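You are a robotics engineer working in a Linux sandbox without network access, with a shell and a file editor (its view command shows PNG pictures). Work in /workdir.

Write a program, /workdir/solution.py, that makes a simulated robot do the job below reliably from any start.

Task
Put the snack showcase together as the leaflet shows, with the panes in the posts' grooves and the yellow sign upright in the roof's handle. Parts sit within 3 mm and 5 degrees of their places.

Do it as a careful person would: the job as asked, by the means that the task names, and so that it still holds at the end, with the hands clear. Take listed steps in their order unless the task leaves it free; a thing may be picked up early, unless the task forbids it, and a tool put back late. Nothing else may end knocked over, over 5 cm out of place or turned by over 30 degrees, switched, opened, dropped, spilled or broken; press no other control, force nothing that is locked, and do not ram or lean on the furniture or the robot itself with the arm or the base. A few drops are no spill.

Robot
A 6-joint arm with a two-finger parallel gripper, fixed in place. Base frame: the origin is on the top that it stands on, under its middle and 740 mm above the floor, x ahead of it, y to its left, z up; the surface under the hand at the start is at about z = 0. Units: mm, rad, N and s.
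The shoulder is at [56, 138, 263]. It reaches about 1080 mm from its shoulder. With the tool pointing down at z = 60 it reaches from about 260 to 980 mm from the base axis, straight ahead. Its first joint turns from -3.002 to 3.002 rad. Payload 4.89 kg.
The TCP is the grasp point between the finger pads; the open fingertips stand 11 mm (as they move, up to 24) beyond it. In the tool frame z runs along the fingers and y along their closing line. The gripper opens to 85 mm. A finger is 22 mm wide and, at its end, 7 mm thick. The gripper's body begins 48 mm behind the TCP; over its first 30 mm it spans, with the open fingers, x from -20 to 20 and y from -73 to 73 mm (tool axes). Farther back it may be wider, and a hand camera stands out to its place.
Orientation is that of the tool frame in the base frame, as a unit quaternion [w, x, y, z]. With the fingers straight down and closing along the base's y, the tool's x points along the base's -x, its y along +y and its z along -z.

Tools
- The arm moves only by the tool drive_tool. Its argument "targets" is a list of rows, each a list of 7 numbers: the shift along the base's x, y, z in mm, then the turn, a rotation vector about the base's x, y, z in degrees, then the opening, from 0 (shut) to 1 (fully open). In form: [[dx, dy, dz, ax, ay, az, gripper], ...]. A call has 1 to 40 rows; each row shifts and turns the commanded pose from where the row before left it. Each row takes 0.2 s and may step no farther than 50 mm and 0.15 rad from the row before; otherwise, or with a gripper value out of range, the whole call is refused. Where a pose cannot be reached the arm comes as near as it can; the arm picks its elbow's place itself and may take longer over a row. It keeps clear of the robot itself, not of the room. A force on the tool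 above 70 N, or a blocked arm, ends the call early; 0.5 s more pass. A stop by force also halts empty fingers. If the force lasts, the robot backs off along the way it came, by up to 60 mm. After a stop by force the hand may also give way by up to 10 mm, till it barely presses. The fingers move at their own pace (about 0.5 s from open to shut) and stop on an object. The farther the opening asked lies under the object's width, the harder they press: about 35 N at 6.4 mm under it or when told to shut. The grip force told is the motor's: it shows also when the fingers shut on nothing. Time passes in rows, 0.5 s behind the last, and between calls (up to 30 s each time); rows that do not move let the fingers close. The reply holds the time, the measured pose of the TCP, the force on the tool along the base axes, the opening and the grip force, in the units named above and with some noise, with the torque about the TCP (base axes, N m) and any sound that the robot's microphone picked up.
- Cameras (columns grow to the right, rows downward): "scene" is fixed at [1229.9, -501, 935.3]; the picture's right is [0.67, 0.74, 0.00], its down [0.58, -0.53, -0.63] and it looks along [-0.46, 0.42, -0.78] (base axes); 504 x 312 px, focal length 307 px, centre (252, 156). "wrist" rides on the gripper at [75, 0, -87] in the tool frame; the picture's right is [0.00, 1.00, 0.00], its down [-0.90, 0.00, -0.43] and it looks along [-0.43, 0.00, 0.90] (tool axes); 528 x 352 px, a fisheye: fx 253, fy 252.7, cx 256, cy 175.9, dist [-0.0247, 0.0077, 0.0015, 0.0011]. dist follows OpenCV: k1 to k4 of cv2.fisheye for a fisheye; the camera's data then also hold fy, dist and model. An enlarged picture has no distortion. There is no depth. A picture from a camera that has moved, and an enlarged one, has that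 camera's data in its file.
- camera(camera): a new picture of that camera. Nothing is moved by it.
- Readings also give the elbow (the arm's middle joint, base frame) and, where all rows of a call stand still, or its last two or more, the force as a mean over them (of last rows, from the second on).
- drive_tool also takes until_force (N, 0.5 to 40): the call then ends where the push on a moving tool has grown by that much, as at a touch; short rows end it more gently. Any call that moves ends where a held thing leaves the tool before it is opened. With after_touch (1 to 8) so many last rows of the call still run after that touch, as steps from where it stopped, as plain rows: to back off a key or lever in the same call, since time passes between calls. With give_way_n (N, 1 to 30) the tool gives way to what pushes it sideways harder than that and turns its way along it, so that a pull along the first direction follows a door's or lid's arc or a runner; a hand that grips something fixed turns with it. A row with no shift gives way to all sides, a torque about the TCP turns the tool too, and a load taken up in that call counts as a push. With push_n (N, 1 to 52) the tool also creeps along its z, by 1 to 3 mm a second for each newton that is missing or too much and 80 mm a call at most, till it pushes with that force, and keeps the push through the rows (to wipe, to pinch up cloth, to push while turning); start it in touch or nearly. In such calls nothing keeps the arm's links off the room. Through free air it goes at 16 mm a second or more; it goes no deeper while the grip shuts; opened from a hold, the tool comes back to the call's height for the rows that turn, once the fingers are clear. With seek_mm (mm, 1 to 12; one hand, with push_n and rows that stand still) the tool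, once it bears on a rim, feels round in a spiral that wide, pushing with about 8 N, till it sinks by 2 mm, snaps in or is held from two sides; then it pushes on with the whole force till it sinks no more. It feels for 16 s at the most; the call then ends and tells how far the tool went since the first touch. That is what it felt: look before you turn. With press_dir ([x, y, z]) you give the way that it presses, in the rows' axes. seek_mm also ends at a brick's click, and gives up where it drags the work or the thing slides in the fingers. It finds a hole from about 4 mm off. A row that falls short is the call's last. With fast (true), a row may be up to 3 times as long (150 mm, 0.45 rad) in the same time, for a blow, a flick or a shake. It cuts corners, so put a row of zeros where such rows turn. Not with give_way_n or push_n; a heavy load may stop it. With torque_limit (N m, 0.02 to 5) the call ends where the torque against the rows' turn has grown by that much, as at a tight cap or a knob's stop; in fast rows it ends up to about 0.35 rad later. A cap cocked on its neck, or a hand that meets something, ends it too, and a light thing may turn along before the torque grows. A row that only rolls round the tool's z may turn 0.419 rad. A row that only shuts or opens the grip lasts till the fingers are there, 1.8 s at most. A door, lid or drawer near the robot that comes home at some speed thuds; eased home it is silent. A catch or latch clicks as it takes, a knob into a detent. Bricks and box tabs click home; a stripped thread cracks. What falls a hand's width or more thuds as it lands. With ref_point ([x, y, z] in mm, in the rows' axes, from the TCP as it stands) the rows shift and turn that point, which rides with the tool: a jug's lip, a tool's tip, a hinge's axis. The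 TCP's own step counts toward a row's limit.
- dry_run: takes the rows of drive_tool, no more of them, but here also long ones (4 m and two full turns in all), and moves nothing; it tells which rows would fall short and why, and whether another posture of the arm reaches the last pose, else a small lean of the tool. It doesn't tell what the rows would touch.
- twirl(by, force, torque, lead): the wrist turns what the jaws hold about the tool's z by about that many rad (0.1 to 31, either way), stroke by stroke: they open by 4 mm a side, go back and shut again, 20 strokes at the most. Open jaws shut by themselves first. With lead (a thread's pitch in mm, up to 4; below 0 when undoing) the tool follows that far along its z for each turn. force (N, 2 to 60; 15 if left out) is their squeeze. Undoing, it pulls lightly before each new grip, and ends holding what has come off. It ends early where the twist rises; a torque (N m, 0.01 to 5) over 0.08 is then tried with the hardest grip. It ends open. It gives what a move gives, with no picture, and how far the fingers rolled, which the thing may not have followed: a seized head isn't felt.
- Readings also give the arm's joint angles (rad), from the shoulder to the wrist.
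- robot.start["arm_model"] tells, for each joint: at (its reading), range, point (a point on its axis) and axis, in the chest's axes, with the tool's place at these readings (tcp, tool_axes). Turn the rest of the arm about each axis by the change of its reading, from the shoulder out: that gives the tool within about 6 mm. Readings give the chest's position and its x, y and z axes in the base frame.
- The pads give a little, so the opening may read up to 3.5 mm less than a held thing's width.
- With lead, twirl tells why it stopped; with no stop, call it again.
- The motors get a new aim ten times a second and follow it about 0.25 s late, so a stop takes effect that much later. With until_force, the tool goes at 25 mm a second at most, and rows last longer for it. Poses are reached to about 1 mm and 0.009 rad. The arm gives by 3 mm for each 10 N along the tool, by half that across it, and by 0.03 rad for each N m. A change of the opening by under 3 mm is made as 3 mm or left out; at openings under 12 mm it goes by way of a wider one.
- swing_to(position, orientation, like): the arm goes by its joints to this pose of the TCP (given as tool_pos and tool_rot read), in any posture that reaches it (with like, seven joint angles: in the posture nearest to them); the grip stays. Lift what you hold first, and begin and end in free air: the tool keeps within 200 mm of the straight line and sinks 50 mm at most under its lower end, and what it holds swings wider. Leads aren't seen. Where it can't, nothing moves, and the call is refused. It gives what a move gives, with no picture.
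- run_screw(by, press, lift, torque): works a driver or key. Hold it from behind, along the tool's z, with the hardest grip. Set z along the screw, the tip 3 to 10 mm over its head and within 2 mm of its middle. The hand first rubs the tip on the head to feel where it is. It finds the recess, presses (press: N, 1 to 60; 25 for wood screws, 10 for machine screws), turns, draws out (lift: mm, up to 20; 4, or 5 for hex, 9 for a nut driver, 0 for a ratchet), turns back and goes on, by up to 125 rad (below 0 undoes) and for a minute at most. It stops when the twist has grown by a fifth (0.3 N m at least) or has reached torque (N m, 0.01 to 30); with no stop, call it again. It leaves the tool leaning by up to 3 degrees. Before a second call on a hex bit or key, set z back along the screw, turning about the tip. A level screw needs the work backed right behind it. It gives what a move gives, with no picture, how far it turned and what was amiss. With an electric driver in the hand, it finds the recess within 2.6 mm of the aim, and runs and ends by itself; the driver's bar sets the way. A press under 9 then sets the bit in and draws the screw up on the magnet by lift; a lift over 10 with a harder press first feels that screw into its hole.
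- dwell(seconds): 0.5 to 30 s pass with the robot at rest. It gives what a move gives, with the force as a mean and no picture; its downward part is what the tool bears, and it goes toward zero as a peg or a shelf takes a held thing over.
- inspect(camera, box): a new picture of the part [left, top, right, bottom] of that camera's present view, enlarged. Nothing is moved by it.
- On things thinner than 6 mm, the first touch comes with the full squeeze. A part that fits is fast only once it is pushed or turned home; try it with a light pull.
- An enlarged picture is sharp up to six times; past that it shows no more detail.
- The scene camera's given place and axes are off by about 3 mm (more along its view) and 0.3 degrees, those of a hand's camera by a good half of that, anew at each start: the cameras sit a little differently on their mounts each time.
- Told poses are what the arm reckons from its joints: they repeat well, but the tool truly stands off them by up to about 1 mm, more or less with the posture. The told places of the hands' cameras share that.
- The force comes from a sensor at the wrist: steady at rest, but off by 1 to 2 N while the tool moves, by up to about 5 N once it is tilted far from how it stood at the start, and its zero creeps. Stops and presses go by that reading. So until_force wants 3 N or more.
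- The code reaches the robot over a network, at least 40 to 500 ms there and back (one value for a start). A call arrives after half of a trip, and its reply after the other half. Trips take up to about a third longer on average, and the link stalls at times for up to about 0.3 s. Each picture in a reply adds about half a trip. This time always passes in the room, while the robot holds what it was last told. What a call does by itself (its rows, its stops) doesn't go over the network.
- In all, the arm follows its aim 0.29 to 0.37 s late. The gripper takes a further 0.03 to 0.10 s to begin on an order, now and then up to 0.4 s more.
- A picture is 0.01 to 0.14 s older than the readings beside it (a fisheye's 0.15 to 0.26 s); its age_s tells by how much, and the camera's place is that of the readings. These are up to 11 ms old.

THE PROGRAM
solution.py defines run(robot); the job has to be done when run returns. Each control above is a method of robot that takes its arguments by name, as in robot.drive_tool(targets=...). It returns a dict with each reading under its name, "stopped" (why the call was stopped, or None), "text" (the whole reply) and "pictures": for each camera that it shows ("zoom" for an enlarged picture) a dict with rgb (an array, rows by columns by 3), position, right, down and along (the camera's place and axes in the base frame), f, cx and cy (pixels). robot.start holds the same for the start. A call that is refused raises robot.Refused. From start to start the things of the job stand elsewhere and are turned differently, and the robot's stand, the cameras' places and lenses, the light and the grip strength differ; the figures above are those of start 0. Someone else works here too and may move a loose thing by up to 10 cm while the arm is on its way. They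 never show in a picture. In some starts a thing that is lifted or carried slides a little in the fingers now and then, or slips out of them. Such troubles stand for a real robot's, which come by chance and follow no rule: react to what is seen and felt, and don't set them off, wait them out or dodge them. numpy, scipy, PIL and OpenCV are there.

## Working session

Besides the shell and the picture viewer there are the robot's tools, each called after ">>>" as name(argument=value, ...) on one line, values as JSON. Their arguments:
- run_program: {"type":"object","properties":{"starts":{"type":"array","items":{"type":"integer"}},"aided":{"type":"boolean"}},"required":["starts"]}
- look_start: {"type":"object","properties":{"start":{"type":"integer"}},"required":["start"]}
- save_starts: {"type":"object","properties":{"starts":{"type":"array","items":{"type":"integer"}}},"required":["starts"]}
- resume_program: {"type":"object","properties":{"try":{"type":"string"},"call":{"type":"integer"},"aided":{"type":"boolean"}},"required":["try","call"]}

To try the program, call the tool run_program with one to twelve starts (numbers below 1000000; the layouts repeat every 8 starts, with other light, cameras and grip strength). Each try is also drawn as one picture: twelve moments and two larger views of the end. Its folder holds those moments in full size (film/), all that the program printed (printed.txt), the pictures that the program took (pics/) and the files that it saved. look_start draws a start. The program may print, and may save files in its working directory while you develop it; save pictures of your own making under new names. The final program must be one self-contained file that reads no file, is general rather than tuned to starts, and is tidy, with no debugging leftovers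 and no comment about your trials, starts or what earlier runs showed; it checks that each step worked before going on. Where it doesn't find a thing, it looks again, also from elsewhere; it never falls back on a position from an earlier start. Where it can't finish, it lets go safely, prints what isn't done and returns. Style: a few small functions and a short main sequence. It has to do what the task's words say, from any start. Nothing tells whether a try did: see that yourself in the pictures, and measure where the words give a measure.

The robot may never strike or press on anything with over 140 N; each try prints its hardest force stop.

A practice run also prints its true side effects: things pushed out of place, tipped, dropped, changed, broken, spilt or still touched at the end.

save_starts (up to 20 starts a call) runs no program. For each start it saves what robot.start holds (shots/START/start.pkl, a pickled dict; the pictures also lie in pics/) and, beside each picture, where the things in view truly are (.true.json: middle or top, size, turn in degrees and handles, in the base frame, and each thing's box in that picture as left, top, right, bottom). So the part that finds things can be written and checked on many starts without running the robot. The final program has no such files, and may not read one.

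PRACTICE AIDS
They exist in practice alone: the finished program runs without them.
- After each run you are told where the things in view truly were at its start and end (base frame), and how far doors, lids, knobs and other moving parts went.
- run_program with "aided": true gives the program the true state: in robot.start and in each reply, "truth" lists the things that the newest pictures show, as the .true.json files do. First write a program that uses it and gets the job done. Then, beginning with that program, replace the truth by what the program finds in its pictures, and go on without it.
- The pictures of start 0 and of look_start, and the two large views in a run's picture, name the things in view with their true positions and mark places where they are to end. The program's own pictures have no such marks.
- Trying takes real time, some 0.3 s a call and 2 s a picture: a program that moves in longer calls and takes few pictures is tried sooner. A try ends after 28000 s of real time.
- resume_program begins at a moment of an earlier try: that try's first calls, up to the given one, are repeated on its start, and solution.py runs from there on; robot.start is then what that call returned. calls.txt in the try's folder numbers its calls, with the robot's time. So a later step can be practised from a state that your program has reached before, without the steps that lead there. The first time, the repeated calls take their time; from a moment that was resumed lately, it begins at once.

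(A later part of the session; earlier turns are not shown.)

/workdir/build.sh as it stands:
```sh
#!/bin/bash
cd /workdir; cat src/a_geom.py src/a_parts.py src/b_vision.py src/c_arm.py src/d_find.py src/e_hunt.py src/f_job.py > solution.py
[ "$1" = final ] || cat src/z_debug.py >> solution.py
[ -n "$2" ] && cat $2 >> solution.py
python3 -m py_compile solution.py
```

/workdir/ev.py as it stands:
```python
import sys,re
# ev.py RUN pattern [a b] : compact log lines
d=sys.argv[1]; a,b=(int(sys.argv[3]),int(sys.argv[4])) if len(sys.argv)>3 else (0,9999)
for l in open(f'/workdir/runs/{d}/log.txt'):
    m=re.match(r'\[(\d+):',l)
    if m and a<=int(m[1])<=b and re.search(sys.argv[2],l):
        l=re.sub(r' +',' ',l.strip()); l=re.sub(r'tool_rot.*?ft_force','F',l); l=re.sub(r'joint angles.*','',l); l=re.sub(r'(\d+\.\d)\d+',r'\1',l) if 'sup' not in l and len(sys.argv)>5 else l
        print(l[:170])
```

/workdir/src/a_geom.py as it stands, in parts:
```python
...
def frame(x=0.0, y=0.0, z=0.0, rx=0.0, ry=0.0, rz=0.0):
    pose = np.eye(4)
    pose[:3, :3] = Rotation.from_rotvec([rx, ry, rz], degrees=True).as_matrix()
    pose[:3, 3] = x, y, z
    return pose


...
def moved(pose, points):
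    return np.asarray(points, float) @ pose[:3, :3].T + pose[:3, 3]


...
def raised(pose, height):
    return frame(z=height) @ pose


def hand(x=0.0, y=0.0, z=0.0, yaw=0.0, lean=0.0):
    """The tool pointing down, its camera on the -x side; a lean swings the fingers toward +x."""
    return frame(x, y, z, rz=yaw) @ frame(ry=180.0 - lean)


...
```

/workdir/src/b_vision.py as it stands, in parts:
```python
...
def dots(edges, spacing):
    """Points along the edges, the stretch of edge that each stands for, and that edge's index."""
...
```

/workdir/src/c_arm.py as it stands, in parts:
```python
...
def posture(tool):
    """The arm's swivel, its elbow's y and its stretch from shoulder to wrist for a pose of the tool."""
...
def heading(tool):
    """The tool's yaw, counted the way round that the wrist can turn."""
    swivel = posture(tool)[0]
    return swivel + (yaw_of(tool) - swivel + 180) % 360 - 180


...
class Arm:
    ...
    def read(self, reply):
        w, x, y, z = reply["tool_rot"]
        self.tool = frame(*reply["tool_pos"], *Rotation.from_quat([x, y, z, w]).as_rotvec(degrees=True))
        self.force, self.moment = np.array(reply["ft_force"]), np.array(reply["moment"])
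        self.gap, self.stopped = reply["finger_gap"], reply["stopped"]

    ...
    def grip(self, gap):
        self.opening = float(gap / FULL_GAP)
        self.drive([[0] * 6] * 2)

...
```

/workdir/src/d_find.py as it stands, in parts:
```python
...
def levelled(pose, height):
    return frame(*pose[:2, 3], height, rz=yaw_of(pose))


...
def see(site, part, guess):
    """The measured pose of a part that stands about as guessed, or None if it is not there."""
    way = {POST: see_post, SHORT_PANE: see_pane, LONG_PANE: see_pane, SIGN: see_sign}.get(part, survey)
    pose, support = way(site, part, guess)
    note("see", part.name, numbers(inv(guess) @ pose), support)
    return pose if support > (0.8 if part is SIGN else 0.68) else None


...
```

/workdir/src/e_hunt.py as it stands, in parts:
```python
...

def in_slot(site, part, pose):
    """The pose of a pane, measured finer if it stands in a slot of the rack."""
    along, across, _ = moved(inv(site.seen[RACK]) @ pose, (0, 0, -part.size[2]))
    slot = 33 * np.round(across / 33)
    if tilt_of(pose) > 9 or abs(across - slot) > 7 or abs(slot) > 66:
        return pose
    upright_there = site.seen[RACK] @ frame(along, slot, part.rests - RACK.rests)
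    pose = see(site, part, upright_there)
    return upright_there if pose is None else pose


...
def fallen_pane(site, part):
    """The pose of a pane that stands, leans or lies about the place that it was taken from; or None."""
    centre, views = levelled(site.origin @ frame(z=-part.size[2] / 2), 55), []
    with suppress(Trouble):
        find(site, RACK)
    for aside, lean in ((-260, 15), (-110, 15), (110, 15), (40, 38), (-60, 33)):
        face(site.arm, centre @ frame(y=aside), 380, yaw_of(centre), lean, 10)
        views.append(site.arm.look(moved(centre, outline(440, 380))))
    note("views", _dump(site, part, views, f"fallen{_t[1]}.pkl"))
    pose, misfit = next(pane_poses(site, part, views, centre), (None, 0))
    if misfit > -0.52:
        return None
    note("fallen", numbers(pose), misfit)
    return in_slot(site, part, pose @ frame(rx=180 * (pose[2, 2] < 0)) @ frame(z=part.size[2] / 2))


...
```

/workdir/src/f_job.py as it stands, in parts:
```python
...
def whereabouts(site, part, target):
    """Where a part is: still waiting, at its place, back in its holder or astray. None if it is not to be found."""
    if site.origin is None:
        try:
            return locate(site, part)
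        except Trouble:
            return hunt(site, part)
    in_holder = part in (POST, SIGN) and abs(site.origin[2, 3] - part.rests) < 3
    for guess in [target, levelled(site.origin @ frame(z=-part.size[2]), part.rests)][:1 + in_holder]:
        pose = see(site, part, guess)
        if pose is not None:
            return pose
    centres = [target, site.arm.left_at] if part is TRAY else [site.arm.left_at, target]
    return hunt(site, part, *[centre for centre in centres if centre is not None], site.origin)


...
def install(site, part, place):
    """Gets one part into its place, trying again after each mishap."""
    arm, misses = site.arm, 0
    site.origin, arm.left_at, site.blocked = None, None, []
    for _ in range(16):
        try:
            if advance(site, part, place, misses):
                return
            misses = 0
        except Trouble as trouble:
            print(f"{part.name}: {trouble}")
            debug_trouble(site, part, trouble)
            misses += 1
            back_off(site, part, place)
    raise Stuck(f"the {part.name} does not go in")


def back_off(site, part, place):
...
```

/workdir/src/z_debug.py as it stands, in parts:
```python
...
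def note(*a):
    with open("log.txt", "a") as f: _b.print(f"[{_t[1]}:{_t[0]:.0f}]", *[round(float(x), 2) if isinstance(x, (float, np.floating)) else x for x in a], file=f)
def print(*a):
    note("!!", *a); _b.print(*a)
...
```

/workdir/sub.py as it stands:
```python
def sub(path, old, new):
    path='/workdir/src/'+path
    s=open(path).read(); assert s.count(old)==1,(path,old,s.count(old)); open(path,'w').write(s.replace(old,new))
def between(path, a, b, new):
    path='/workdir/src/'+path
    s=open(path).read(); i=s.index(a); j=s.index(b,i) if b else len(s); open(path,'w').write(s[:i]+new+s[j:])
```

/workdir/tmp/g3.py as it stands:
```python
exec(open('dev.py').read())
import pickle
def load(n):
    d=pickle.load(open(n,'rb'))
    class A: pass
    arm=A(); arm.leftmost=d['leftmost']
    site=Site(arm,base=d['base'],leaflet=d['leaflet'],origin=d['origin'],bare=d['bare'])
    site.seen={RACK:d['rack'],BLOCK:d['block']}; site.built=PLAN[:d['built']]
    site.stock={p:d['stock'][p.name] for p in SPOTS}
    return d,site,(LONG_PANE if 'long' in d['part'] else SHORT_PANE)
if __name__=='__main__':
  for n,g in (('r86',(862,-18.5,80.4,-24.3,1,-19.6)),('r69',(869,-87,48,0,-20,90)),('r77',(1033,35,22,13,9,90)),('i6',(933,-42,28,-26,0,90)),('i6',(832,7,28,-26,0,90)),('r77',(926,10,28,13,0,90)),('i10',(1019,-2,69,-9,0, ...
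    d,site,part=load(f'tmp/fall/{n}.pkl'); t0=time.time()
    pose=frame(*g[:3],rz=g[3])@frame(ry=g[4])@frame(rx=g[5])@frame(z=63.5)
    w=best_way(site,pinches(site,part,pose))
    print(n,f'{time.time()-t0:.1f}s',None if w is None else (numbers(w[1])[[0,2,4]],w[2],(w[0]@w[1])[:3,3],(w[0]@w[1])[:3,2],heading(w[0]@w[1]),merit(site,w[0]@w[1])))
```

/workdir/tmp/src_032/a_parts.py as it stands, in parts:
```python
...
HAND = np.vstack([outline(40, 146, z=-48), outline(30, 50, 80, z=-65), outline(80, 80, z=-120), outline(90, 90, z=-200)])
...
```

```bash
cd /workdir && for s in 0 1 2 3 4 5 6 7; do f=$(ls runs/050_start$s/fallen*.pkl | sort -V | head -1); cp $f tmp/fall/w$s.pkl; python3 ev.py 050_start$s 'DROP|fallen|see .*pane|grab .*pane|double|square' | grep -A6 -m1 DROP | cut -c1-110; done; ./build.sh dev; python3 tmp/g7.py w
```

```text
[409:759] DROP 11 long pane 2
[428:781] see long pane [ 0. -9.74 -0.37 4.4 -0. -0. ] 0.25
[447:805] fallen [988.85 117.08 71.58 3.46 -0.44 -26.69] -0.76
[450:830] see long pane [ 0. -7.01 -0.19 3.16 -0. -0. ] 1.0
[457:844] grab long pane 4.1 [2.1 1.7 0.9] [-0.09 -0.17 -0.44 0.01 0.15 -0.02]
[462:865] square [-0.07 -0.09 0.22 -0.16 -0.09 -0.33] [-0.7 1.4 9.8] [-0.04 0.53 -0.04] [ 931.5 -201.61 127. 0
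[466:872] DROP 11 long pane 3
[322:599] DROP 8 short pane 2
[341:622] see short pane [ 0. 9.2 -0.33 -4.15 -0. 0. ] 0.31
[378:689] see short pane [-0. 9.9 -0.39 -4.47 0. 0. ] 0.35
[584:1040] DROP 11 long pane 2
[603:1062] see long pane [ 0. 6.36 -0.16 -2.87 -0. 0. ] 0.26
[622:1085] fallen [973.92 43.31 71.76 -2.95 -0.13 -8.45] -0.73
[625:1108] see long pane [ 0. 7. -0.19 -3.16 0. -0. ] 1.0
[632:1121] grab long pane 3.8 [-1.2 -0.6 -0.3] [-0.08 0.36 0.28 -0.03 0.38 0.36]
[637:1142] square [ 0.56 -0.13 0.06 -0.04 -0.08 -0.34] [-1.9 -0.7 6.9] [ 0.06 -0.24 0.04] [ 927.49 -242.47 127
[641:1148] DROP 11 long pane 1
[394:769] DROP 11 long pane 1
[413:792] see long pane [-0. 5.48 -0.12 -2.47 0. -0. ] 0.23
[432:818] fallen [988.01 100.64 71.94 0.63 0.3 -31.53] -0.67
[435:844] see long pane [ 0. -5.35 -0.11 2.42 0. -0. ] 1.0
[442:859] grab long pane 4.0 [0.2 0.4 0.9] [ 0.02 0.12 -0.27 -0.11 -0.05 -0.01]
[447:880] square [-0.09 0.89 0.03 0.36 -0.03 0.06] [-1.5 1.2 9.8] [0.1 0.33 0.01] [ 914.77 -168.82 127. 0. 0. 
[451:887] DROP 11 long pane 3
[412:850] DROP 11 long pane 3
[431:874] see long pane [ 0. 7.62 -0.23 -3.44 -0. 0. ] 0.25
[450:899] fallen [947.7 50.75 71.67 -3.56 1.28 -18.84] -0.75
[453:923] see long pane [-0. 6.28 -0.16 -2.84 0. -0. ] 1.0
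[461:940] grab long pane 4.1 [ 1.4 -1.1 0.4] [-0.12 -0.16 0.36 0.27 -0.16 -0.05]
[466:962] square [ 0.44 0.5 0.04 -0.11 -0.19 -0.23] [-0.4 0. 8.4] [ 0.11 0.27 -0.02] [ 916.12 -261.2 127. 0. 0
[470:972] DROP 11 long pane 1
[317:573] DROP 8 short pane 2
[336:596] see short pane [ 0. 9.29 -0.34 -4.2 -0. 0. ] 0.25
[355:622] fallen [936.43 -17.55 71.73 -3.7 -0.08 13.15] -0.54
[358:644] see short pane [-0. 6.26 -0.15 -2.83 0. 0. ] 1.0
[366:660] grab short pane 4.0 [-0.3 -1.5 -0.4] [-0.03 -0.54 0.08 0.05 0.1 -0. ]
[371:681] square [-0.65 0.45 0.12 -0.23 0.01 0.11] [-3. -0.9 9.2] [ 0.22 -0.1 -0.01] [ 922.62 -221.15 127. 0. 
[375:691] DROP 8 short pane 3
[399:780] DROP 8 short pane 2
[418:804] see short pane [ 0. 10.22 -0.41 -4.62 -0. -0. ] 0.27
[455:877] see short pane [ 0. 9.78 -0.38 -4.42 -0. 0. ] 0.29
[399:892] DROP 11 long pane 3
[418:920] see long pane [ 0. 6.46 -0.16 -2.92 -0. 0. ] 0.07
[437:951] fallen [860.23 106.24 72.5 1.8 1.71 35.08] -0.69
[440:978] see long pane [ 0. -5.37 -0.11 2.42 0. 0. ] 0.93
[447:994] grab long pane 3.9 [-1.2 0.3 0.7] [ 0.2 -0.4 -0.33 -0.3 -0.14 -0.05]
[452:1017] square [-0.03 -0.37 0.23 -0.46 -0.09 0.23] [-4.3 0.7 8.6] [ 0.04 -0.2 0.01] [ 922.07 -173.83 127. 0
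[456:1028] DROP 11 long pane 3
w0   [-1.  1.  3.] t3/4 -0.76 | [-5. -0. 40.] t1/4 -0.54 17s
w1   [12. 50. 46.] t35/2 -0.40 | [50. 65. 41.] t27/2 -0.38 16s
w2   [-1. -1.  3.] t3/3 -0.73 | [-14.  -3.  34.] t4/3 -0.40 17s
w3   [-1. -2.  2.] t1/3 -0.67 | [-4. -0. 23.] t0/3 -0.46 13s
w4   [-1.  1.  2.] t4/3 -0.75 | [-7. -1. 42.] t6/3 -0.57 19s
w5   [-1. -1.  2.] t4/3 -0.54 | [-1. 18. 10.] t14/3 -0.43 20s
w6   [11. 54. 50.] t35/3 -0.46 | [47. 55. 49.] t34/3 -0.44 17s
w7   [-2. -1.  3.] t2/3 -0.69 | [-23.  -3.   3.] t1/3 -0.41 14s
```

```bash
cd /workdir && python3 - <<'E'
from sub import *
sub('e_hunt.py','''    if misfit > -0.52:
        return None
''','''    if misfit > -0.55:    # among other panes its tint hardly shows, but its top edge does
        return see(site, part, back_in_holder(site, part))
''')
sub('e_hunt.py','''def in_slot(site''','''def back_in_holder(site, part):
    """The pose of the part if it has dropped straight back."""
    return levelled(site.origin @ frame(z=-part.size[2]), part.rests)


def in_slot(site''')
sub('f_job.py','[target, levelled(site.origin @ frame(z=-part.size[2]), part.rests)][:1 + in_holder]','[target, back_in_holder(site, part)][:1 + in_holder]')
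sub('f_job.py','''            back_off(site, part, place)
    raise''','''            back_off(site, part, place)
        if misses > 6:
            break
    raise''')
E
cat > tmp/pdrop.py <<'E'

# ---- practice only: let go of each pane once on its way up
import os as _os
_rng = np.random.default_rng(int.from_bytes(_os.urandom(4), "little"))
_done = set()
_carry = carry
def carry(site, tool):
    arm = site.arm
    if arm.held in PANES and not arm.loose and len(site.built) not in _done:
        _done.add(len(site.built))
        k = int(_rng.integers(1, 4)); j = _rng.normal(0, 0.7, 2)
        rows = [[float(j[0]), float(j[1]), 30 if i < 5 else 0, 0, 0, 0, 0 if i < k else 0.15] for i in range(6)]
        arm.read(arm.robot.drive_tool(targets=rows))
        note("DROP", len(site.built), arm.held.name, k)
        arm.grip(0)
    _carry(site, tool)
E
./build.sh dev tmp/pdrop.py
```

```text
(no output)
```

>>> run_program(starts=[8,9,10,11,12,14], aided=true)

```text
start 8: the program ran to its end; ended at 1597 s after 791 calls; force stops 0; side effects: none; picture: runs/051_start8/film.png
truly, at the start (base frame, mm): showcase base middle [602.0, -119.0, 29.0], turned -2.0 degrees; water pan middle [397.0, 60.0, 14.0], turned 1.0 degrees; snack tray middle [831.0, -202.0, 10.0], turned 0.0 degrees; snack tray middle [925.0, -163.0, 10.0], turned 3.0 degrees; snack tray middle [1075.0, -170.0, 10.0], turned -12.0 degrees; corner post middle [606.0, 34.0, 84.0], turned -1.0 degrees; corner post middle [666.0, 33.0, 84.0], turned -1.0 degrees; corner post middle [726.0, 31.0, 84.0], turned -1.0 degrees; corner post middle [786.0, 30.0, 84.0], turned -1.0 degrees; short pane middle [939.0, 37.0, 70.0], turned -26.0 degrees; short pane middle [953.0, 67.0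, 70.0], turned -26.0 degrees; long pane middle [968.0, 96.0, 70.0], turned -26.0 degrees; long pane middle [982.0, 126.0, 70.0], turned -26.0 degrees; showcase roof middle [271.0, -141.0, 20.0], turned -6.0 degrees; snack sign middle [923.0, 6.0, 36.0], turned -26.0 degrees
truly, at the end (base frame, mm): showcase base middle [602.0, -119.0, 29.0], turned -2.0 degrees; snack tray middle [682.0, -122.0, 62.0], turned -2.0 degrees; corner post middle [735.0, -45.0, 102.0], turned -2.0 degrees; corner post middle [469.0, -195.0, 102.0], turned -2.0 degrees; corner post middle [729.0, -204.0, 102.0], turned -2.0 degrees; short pane middle [732.0, -125.0, 116.0], turned 88.0 degrees; long pane middle [599.0, -199.0, 116.0], turned -2.0 degrees; showcase roof middle [602.0, -120.0, 192.0], turned -2.0 degrees; snack sign middle [602.0, -119.0, 228.0], turned -2.0 degrees; post block middle [696.0, 32.0, 12.0], turned -1.0 degrees
short pane: it slipped out of the fingers
short pane: it slipped out of the fingers
short pane: it has missed a groove
long pane: it slipped out of the fingers
long pane: it does not go home
long pane: it slipped out of the fingers
roof: it is no longer where it was
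the showcase is together

start 9: the program ran to its end; ended at 1292 s after 718 calls; force stops 0; side effects: none; picture: runs/051_start9/film.png
truly, at the start (base frame, mm): showcase base middle [599.0, -116.0, 29.0], turned 2.0 degrees; water pan middle [268.0, -2.0, 14.0], turned 15.0 degrees; snack tray middle [811.0, -232.0, 10.0], turned 6.0 degrees; snack tray middle [917.0, -243.0, 10.0], turned -5.0 degrees; snack tray middle [1079.0, -191.0, 10.0], turned 19.0 degrees; corner post middle [475.0, 49.0, 84.0], turned 1.0 degrees; corner post middle [535.0, 50.0, 84.0], turned 1.0 degrees; corner post middle [595.0, 51.0, 84.0], turned 1.0 degrees; corner post middle [655.0, 53.0, 84.0], turned 1.0 degrees; short pane middle [890.0, -72.0, 70.0], turned -3.0 degrees; short pane middle [892.0, -39.0, 70.0], turned -3.0 degrees; long pane middle [894.0, -6.0, 70.0], turned -3.0 degrees; long pane middle [896.0, 27.0, 70.0], turned -3.0 degrees; showcase roof middle [261.0, -189.0, 20.0], turned 2.0 degrees; snack sign middle [888.0, -107.0, 36.0], turned -3.0 degrees; post block middle [565.0, 51.0, 12.0], turned 1.0 degrees
truly, at the end (base frame, mm): showcase base middle [599.0, -116.0, 29.0], turned 2.0 degrees; snack tray middle [601.0, -117.0, 62.0], turned 1.0 degrees; snack tray middle [522.0, -119.0, 62.0], turned 1.0 degrees; snack tray middle [679.0, -113.0, 62.0], turned 1.0 degrees; corner post middle [727.0, -32.0, 102.0], turned 2.0 degrees; corner post middle [472.0, -200.0, 102.0], turned 2.0 degrees; corner post middle [732.0, -192.0, 102.0], turned 2.0 degrees; short pane middle [730.0, -113.0, 116.0], turned 92.0 degrees; long pane middle [602.0, -196.0, 116.0], turned 2.0 degrees; showcase roof middle [599.0, -117.0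, 192.0], turned 2.0 degrees; snack sign middle [600.0, -116.0, 228.0], turned 2.0 degrees
short pane: it slipped out of the fingers
short pane: it slipped out of the fingers
long pane: it slipped out of the fingers
long pane: it slipped out of the fingers
the showcase is together

start 10: the program ran to its end; ended at 1062 s after 393 calls; force stops 0; side effects: none; picture: runs/051_start10/film.png
truly, at the start (base frame, mm): showcase base middle [600.0, -129.0, 29.0], turned 9.0 degrees; water pan middle [262.0, -13.0, 14.0], turned 1.0 degrees; snack tray middle [827.0, -242.0, 10.0], turned 0.0 degrees; snack tray middle [932.0, -235.0, 10.0], turned 1.0 degrees; snack tray middle [1067.0, -223.0, 10.0], turned -11.0 degrees; corner post middle [541.0, 53.0, 84.0], turned -4.0 degrees; corner post middle [601.0, 49.0, 84.0], turned -4.0 degrees; corner post middle [661.0, 46.0, 84.0], turned -4.0 degrees; corner post middle [721.0, 42.0, 84.0], turned -4.0 degrees; short pane middle [958.0, -54.0, 70.0], turned -9.0 degrees; short pane middle [963.0, -22.0, 70.0], turned -9.0 degrees; long pane middle [968.0, 11.0, 70.0], turned -9.0 degrees; long pane middle [973.0, 44.0, 70.0], turned -9.0 degrees; showcase roof middle [271.0, -183.0, 20.0], turned 2.0 degrees; snack sign middle [953.0, -89.0, 36.0], turned -9.0 degrees; post block middle [631.0, 47.0, 12.0], turned -4.0 degrees
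truly, at the end (base frame, mm): showcase base middle [600.0, -129.0, 29.0], turned 9.0 degrees; water pan middle [599.0, -129.0, 36.0], turned 9.0 degrees; snack tray middle [601.0, -129.0, 62.0], turned 9.0 degrees; snack tray middle [523.0, -142.0, 62.0], turned 9.0 degrees; snack tray middle [1144.0, -225.0, 10.0], turned -7.0 degrees; corner post middle [541.0, 53.0, 84.0], turned -4.0 degrees; corner post middle [601.0, 49.0, 84.0], turned -4.0 degrees; corner post middle [661.0, 46.0, 84.0], turned -4.0 degrees; corner post middle [721.0, 42.0, 84.0], turned -4.0 degrees; short pane middle [958.0, -54.0, 70.0], turned -9.0 degrees; short pane middle [963.0, -22.0, 70.0], turned -9.0 degrees; long pane middle [968.0, 11.0, 70.0], turned -9.0 degrees; long pane middle [973.0, 44.0, 70.0], turned -9.0 degrees; showcase roof middle [271.0, -183.0, 20.0], turned 2.0 degrees; snack sign middle [953.0, -89.0, 36.0], turned -9.0 degrees; post block middle [631.0, 47.0, 12.0], turned -4.0 degrees
the tray does not go in; not done: tray, post, post, post, post, short pane, short pane, long pane, long pane, roof, sign

start 11: the program ran to its end; ended at 2090 s after 960 calls; force stops 0; side effects: none; picture: runs/051_start11/film.png
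truly, at the start (base frame, mm): showcase base middle [613.0, -68.0, 29.0], turned 0.0 degrees; water pan middle [319.0, 50.0, 14.0], turned 6.0 degrees; snack tray middle [816.0, -170.0, 10.0], turned 1.0 degrees; snack tray middle [916.0, -184.0, 10.0], turned -4.0 degrees; snack tray middle [1031.0, -201.0, 10.0], turned -8.0 degrees; corner post middle [578.0, 91.0, 84.0], turned 1.0 degrees; corner post middle [638.0, 93.0, 84.0], turned 1.0 degrees; corner post middle [698.0, 94.0, 84.0], turned 1.0 degrees; corner post middle [758.0, 95.0, 84.0], turned 1.0 degrees; short pane middle [943.0, 21.0, 70.0], turned -31.0 degrees; short pane middle [959.0, 49.0, 70.0], turned -31.0 degrees; long pane middle [976.0, 78.0, 70.0], turned -31.0 degrees; long pane middle [993.0, 106.0, 70.0], turned -31.0 degrees; showcase roof middle [254.0, -162.0, 20.0], turned 0.0 degrees; snack sign middle [925.0, -9.0, 36.0], turned -31.0 degrees; post block middle [668.0, 93.0, 12.0], turned 1.0 degrees
truly, at the end (base frame, mm): showcase base middle [613.0, -68.0, 29.0], turned 0.0 degrees; snack tray middle [613.0, -68.0, 62.0], turned 0.0 degrees; snack tray middle [533.0, -68.0, 62.0], turned 0.0 degrees; snack tray middle [692.0, -69.0, 62.0], turned 180.0 degrees; corner post middle [743.0, 12.0, 102.0], turned 0.0 degrees; corner post middle [482.0, -147.0, 102.0], turned 0.0 degrees; corner post middle [742.0, -149.0, 102.0], turned 0.0 degrees; short pane middle [742.0, -68.0, 116.0], turned 90.0 degrees; long pane middle [613.0, 12.0, 116.0], turned 0.0 degrees; long pane middle [613.0, -147.0, 116.0], turned 0.0 degrees; showcase roof middle [612.0, -68.0, 192.0], turned 0.0 degrees; snack sign middle [613.0, -68.0, 228.0], turned 0.0 degrees
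short pane: it slipped out of the fingers
short pane: it slipped out of the fingers
short pane: the fingers met something
short pane: the fingers met something
short pane: the fingers met something
short pane: the fingers met something
short pane: the fingers met something
long pane: it slipped out of the fingers
long pane: it slipped out of the fingers
long pane: it does not go home
the showcase is together

start 12: the program ran to its end; ended at 1438 s after 748 calls; force stops 0; side effects: none; picture: runs/051_start12/film.png
truly, at the start (base frame, mm): showcase base middle [592.0, -176.0, 29.0], turned -9.0 degrees; water pan middle [298.0, -34.0, 14.0], turned -6.0 degrees; snack tray middle [816.0, -262.0, 10.0], turned -5.0 degrees; snack tray middle [915.0, -306.0, 10.0], turned 1.0 degrees; snack tray middle [1040.0, -283.0, 10.0], turned 22.0 degrees; corner post middle [576.0, 28.0, 84.0], turned -3.0 degrees; corner post middle [636.0, 25.0, 84.0], turned -3.0 degrees; corner post middle [696.0, 21.0, 84.0], turned -3.0 degrees; corner post middle [756.0, 18.0, 84.0], turned -3.0 degrees; short pane middle [917.0, -45.0, 70.0], turned -19.0 degrees; short pane middle [927.0, -14.0, 70.0], turned -19.0 degrees; long pane middle [938.0, 18.0, 70.0], turned -19.0 degrees; long pane middle [948.0, 49.0, 70.0], turned -19.0 degrees; showcase roof middle [254.0, -238.0, 20.0], turned 6.0 degrees; snack sign middle [906.0, -78.0, 36.0], turned -19.0 degrees
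truly, at the end (base frame, mm): showcase base middle [592.0, -176.0, 29.0], turned -9.0 degrees; water pan middle [592.0, -176.0, 36.0], turned -9.0 degrees; snack tray middle [593.0, -177.0, 62.0], turned -9.0 degrees; snack tray middle [515.0, -164.0, 62.0], turned -9.0 degrees; snack tray middle [671.0, -189.0, 62.0], turned -8.0 degrees; corner post middle [476.0, -78.0, 102.0], turned -9.0 degrees; corner post middle [733.0, -117.0, 102.0], turned -9.0 degrees; corner post middle [452.0, -236.0, 102.0], turned -9.0 degrees; corner post middle [709.0, -275.0, 102.0], turned -9.0 degrees; short pane middle [464.0, -158.0, 116.0], turned 81.0 degrees; short pane middle [721.0, -196.0, 116.0], turned 81.0 degrees; long pane middle [1079.0, 12.0, 43.0], turned 21.0 degrees; long pane middle [959.0, 34.0, 79.0], turned 25.0 degrees; showcase roof middle [254.0, -238.0, 20.0], turned 6.0 degrees; snack sign middle [996.0, -124.0, 36.0], turned 25.0 degrees; post block middle [666.0, 23.0, 12.0], turned -3.0 degrees
tray: it is no longer where it was
short pane: it slipped out of the fingers
short pane: it slipped out of the fingers
long pane: it slipped out of the fingers
long pane: the rack comes up with it
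long pane: the hand cannot get at it
long pane: the hand cannot get at it
long pane: the rack comes up with it
long pane: the hand cannot get at it
long pane: the hand cannot get at it
the long pane does not go in; not done: long pane, long pane, roof, sign

start 14: the program ran to its end; ended at 1601 s after 732 calls; force stops 0; side effects: none; picture: runs/051_start14/film.png
truly, at the start (base frame, mm): showcase base middle [604.0, -165.0, 29.0], turned 4.0 degrees; water pan middle [295.0, -12.0, 14.0], turned 19.0 degrees; snack tray middle [819.0, -289.0, 10.0], turned 6.0 degrees; snack tray middle [927.0, -295.0, 10.0], turned -6.0 degrees; snack tray middle [1055.0, -252.0, 10.0], turned -13.0 degrees; corner post middle [446.0, -16.0, 84.0], turned 7.0 degrees; corner post middle [506.0, -9.0, 84.0], turned 7.0 degrees; corner post middle [565.0, -2.0, 84.0], turned 7.0 degrees; corner post middle [625.0, 5.0, 84.0], turned 7.0 degrees; short pane middle [860.0, -37.0, 70.0], turned -25.0 degrees; short pane middle [874.0, -7.0, 70.0], turned -25.0 degrees; long pane middle [888.0, 23.0, 70.0], turned -25.0 degrees; long pane middle [901.0, 53.0, 70.0], turned -25.0 degrees; showcase roof middle [283.0, -220.0, 20.0], turned 0.0 degrees; snack sign middle [846.0, -69.0, 36.0], turned -25.0 degrees; post block middle [535.0, -5.0, 12.0], turned 7.0 degrees
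truly, at the end (base frame, mm): showcase base middle [604.0, -165.0, 29.0], turned 4.0 degrees; water pan middle [604.0, -165.0, 36.0], turned 4.0 degrees; snack tray middle [604.0, -165.0, 62.0], turned 4.0 degrees; snack tray middle [526.0, -170.0, 62.0], turned 4.0 degrees; snack tray middle [683.0, -159.0, 62.0], turned 4.0 degrees; corner post middle [469.0, -95.0, 102.0], turned 4.0 degrees; corner post middle [728.0, -76.0, 102.0], turned 4.0 degrees; corner post middle [480.0, -254.0, 102.0], turned 4.0 degrees; corner post middle [740.0, -235.0, 102.0], turned 4.0 degrees; short pane middle [475.0, -174.0, 116.0], turned 94.0 degrees; short pane middle [850.0, -57.0, 58.0], turned -25.0 degrees; long pane middle [886.0, 20.0, 70.0], turned -25.0 degrees; long pane middle [900.0, 50.0, 70.0], turned -25.0 degrees; showcase roof middle [283.0, -220.0, 20.0], turned 0.0 degrees; snack sign middle [844.0, -72.0, 36.0], turned -25.0 degrees; post block middle [535.0, -5.0, 12.0], turned 6.0 degrees
tray: it slipped out of the fingers
short pane: it slipped out of the fingers
short pane: it slipped out of the fingers
short pane: the arm did not get there (stopped in row 8: the force on the tool changed by as much as was asked; the commanded pose now lies on the row's line, as far along as the tool got)
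short pane: the arm did not get there (stopped in row 8: the force on the tool changed by as much as was asked; the commanded pose now lies on the row's line, as far along as the tool got)
short pane: the arm did not get there (stopped in row 8: the force on the tool changed by as much as was asked; the commanded pose now lies on the row's line, as far along as the tool got)
short pane: the arm did not get there (stopped in row 9: the force on the tool changed by as much as was asked; the commanded pose now lies on the row's line, as far along as the tool got)
short pane: the arm did not get there (stopped in row 8: the force on the tool changed by as much as was asked; the commanded pose now lies on the row's line, as far along as the tool got)
short pane: the arm did not get there (stopped in row 8: the force on the tool changed by as much as was asked; the commanded pose now lies on the row's line, as far along as the tool got)
the short pane does not go in; not done: short pane, long pane, long pane, roof, sign
```

```bash
cd /workdir; python3 ev.py 051_start10 'fit.*n=8|short|reply|!!|grasp' 130 260 | cut -c1-150 | head -30
```

```text
[135:213] fit20 n=8 [ 523.27 -140.93 71.55] 9.37 d [ 1.23 0.26 -0.45 -0.63 -2.61 0.04] sup 0.83
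[141:226] fit21 n=8 [1067.47 -222.41 19.32] -11.33 d [ 2.33 1.01 -0.68 -0.01 0.4 -1.33] sup 0.95
[157:276] fit22 n=8 [1145. -223.54 19.48] -7.5 d [ 2.05 -0.33 -0.52 -0.07 0.32 -1.5 ] sup 0.93
[173:328] fit23 n=8 [1145.34 -223.39 19.78] -7.52 d [ 2.37 -0.15 -0.22 -0.05 0.33 -1.52] sup 0.97
[189:382] fit24 n=8 [1144.98 -223.48 19.71] -7.52 d [ 2.02 -0.27 -0.29 -0.07 0.33 -1.52] sup 0.95
[205:435] fit25 n=8 [1145.15 -223.75 19.58] -7.55 d [ 2.21 -0.52 -0.42 -0.06 0.32 -1.55] sup 0.95
[221:488] fit26 n=8 [1145.32 -223.51 19.77] -7.54 d [ 2.36 -0.26 -0.23 -0.05 0.33 -1.54] sup 0.96
[237:540] fit27 n=8 [1145.26 -223.46 19.75] -7.52 d [ 2.29 -0.22 -0.25 -0.05 0.32 -1.52] sup 0.96
[253:592] fit28 n=8 [1144.98 -223.44 19.61] -7.47 d [ 2.33 -3.21 -0.39 -0.07 0.33 -1.47] sup 0.95
```

View /workdir/runs/051_start10/film.png

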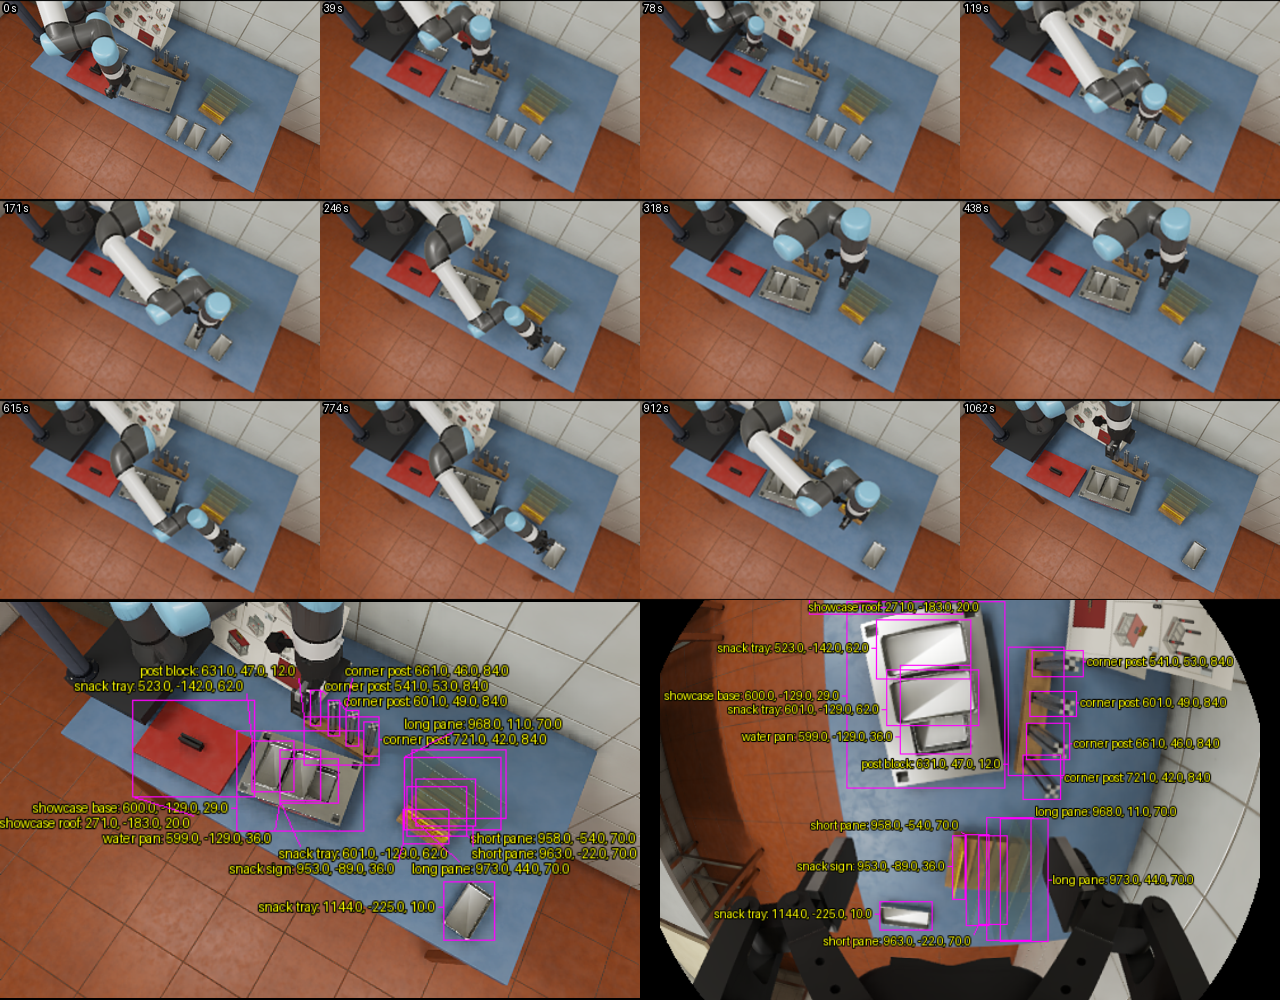

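```bash
cd /workdir && cat > tmp/h1.py <<'E'
exec(open('dev.py').read())
for x,y in ((1067,-222),(1144,-225),(1170,-230),(1180,-290)):
  tray=frame(x,y,20); outward=np.degrees(np.arctan2(y,x)); pull=-np.array([np.cos(np.radians(outward+12)),np.sin(np.radians(outward+12)),0])
  for flip in (180,0):
    row=[]
    for lean in (40,46,55,62,70,78):
        best=[]
        for df in (0,6,12,20):
            h=frame(*(tray[:3,3]+18*pull-(0,0,13)))@hand(yaw=outward+df-flip,lean=-lean if flip else lean)@frame(11 if flip else -11,0,-24)
            best.append(round(max(posture(h)[2],posture(raised(h,25))[2])))
        low=moved(h,dots(HAND,15)[0])[:,2].min()
        row.append(f'{lean}:{best} low{low:.0f} hd{heading(h)-posture(h)[0]:.0f}')
    print(x,y,flip,' '.join(row))
E
python3 tmp/h1.py
```

```text
1067 -222 180 40:[771, 771, 773, 778] low56 hd-146 46:[761, 761, 763, 769] low51 hd-146 55:[754, 754, 756, 762] low41 hd-144 62:[754, 755, 758, 765] low33 hd-144 70:[762, 763, 767, 776] low23 hd-143 78:[778, 779, 784, 794] low9 hd-142
1067 -222 0 40:[771, 771, 773, 778] low21 hd34 46:[761, 761, 763, 769] low8 hd34 55:[754, 754, 756, 762] low-11 hd36 62:[754, 755, 758, 765] low-25 hd36 70:[762, 763, 767, 776] low-41 hd37 78:[778, 779, 784, 794] low-57 hd38
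1144 -225 180 40:[847, 848, 850, 854] low56 hd-147 46:[837, 837, 839, 845] low51 hd-147 55:[829, 829, 832, 838] low41 hd-146 62:[829, 829, 832, 839] low33 hd-145 70:[836, 837, 840, 849] low23 hd-144 78:[850, 851, 856, 866] low9 hd-144
1144 -225 0 40:[847, 848, 850, 854] low21 hd33 46:[837, 837, 839, 845] low8 hd33 55:[829, 829, 832, 838] low-11 hd34 62:[829, 829, 832, 839] low-25 hd35 70:[836, 837, 840, 849] low-41 hd36 78:[850, 851, 856, 866] low-57 hd36
1170 -230 180 40:[874, 874, 876, 881] low56 hd-148 46:[863, 864, 866, 871] low51 hd-147 55:[855, 855, 858, 864] low41 hd-146 62:[855, 855, 858, 866] low33 hd-146 70:[861, 862, 866, 875] low23 hd-145 78:[875, 877, 881, 891] low9 hd-144
1170 -230 0 40:[874, 874, 876, 881] low21 hd32 46:[863, 864, 866, 871] low8 hd33 55:[855, 855, 858, 864] low-11 hd34 62:[855, 855, 858, 866] low-25 hd34 70:[861, 862, 866, 875] low-41 hd35 78:[875, 877, 881, 891] low-57 hd36
1180 -290 180 40:[897, 898, 900, 905] low56 hd-148 46:[887, 887, 889, 895] low51 hd-147 55:[878, 879, 881, 887] low41 hd-146 62:[878, 878, 881, 889] low33 hd-146 70:[884, 885, 889, 898] low23 hd-145 78:[898, 899, 904, 914] low9 hd-145
1180 -290 0 40:[897, 898, 900, 905] low21 hd32 46:[887, 887, 889, 895] low8 hd33 55:[878, 879, 881, 887] low-11 hd34 62:[878, 878, 881, 889] low-25 hd34 70:[884, 885, 889, 898] low-41 hd35 78:[898, 899, 904, 914] low-57 hd35
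```

```bash
cd /workdir && ls && wc -l src/*.py && cat build.sh
```

```text
__pycache__
build.sh
dev.py
devtools.py
ev.py
lg.py
lib_explore.py
mkres.sh
mont.py
pics
res.py
runs
shots
solution.py
src
src_v018
st.py
start0
sub.py
tmp
   79 src/a_geom.py
   95 src/a_parts.py
  209 src/b_vision.py
  160 src/c_arm.py
  221 src/d_find.py
  183 src/e_hunt.py
  448 src/f_job.py
   50 src/z_debug.py
 1445 total
#!/bin/bash
cd /workdir; cat src/a_geom.py src/a_parts.py src/b_vision.py src/c_arm.py src/d_find.py src/e_hunt.py src/f_job.py > solution.py
[ "$1" = final ] || cat src/z_debug.py >> solution.py
[ -n "$2" ] && cat $2 >> solution.py
python3 -m py_compile solution.py
```

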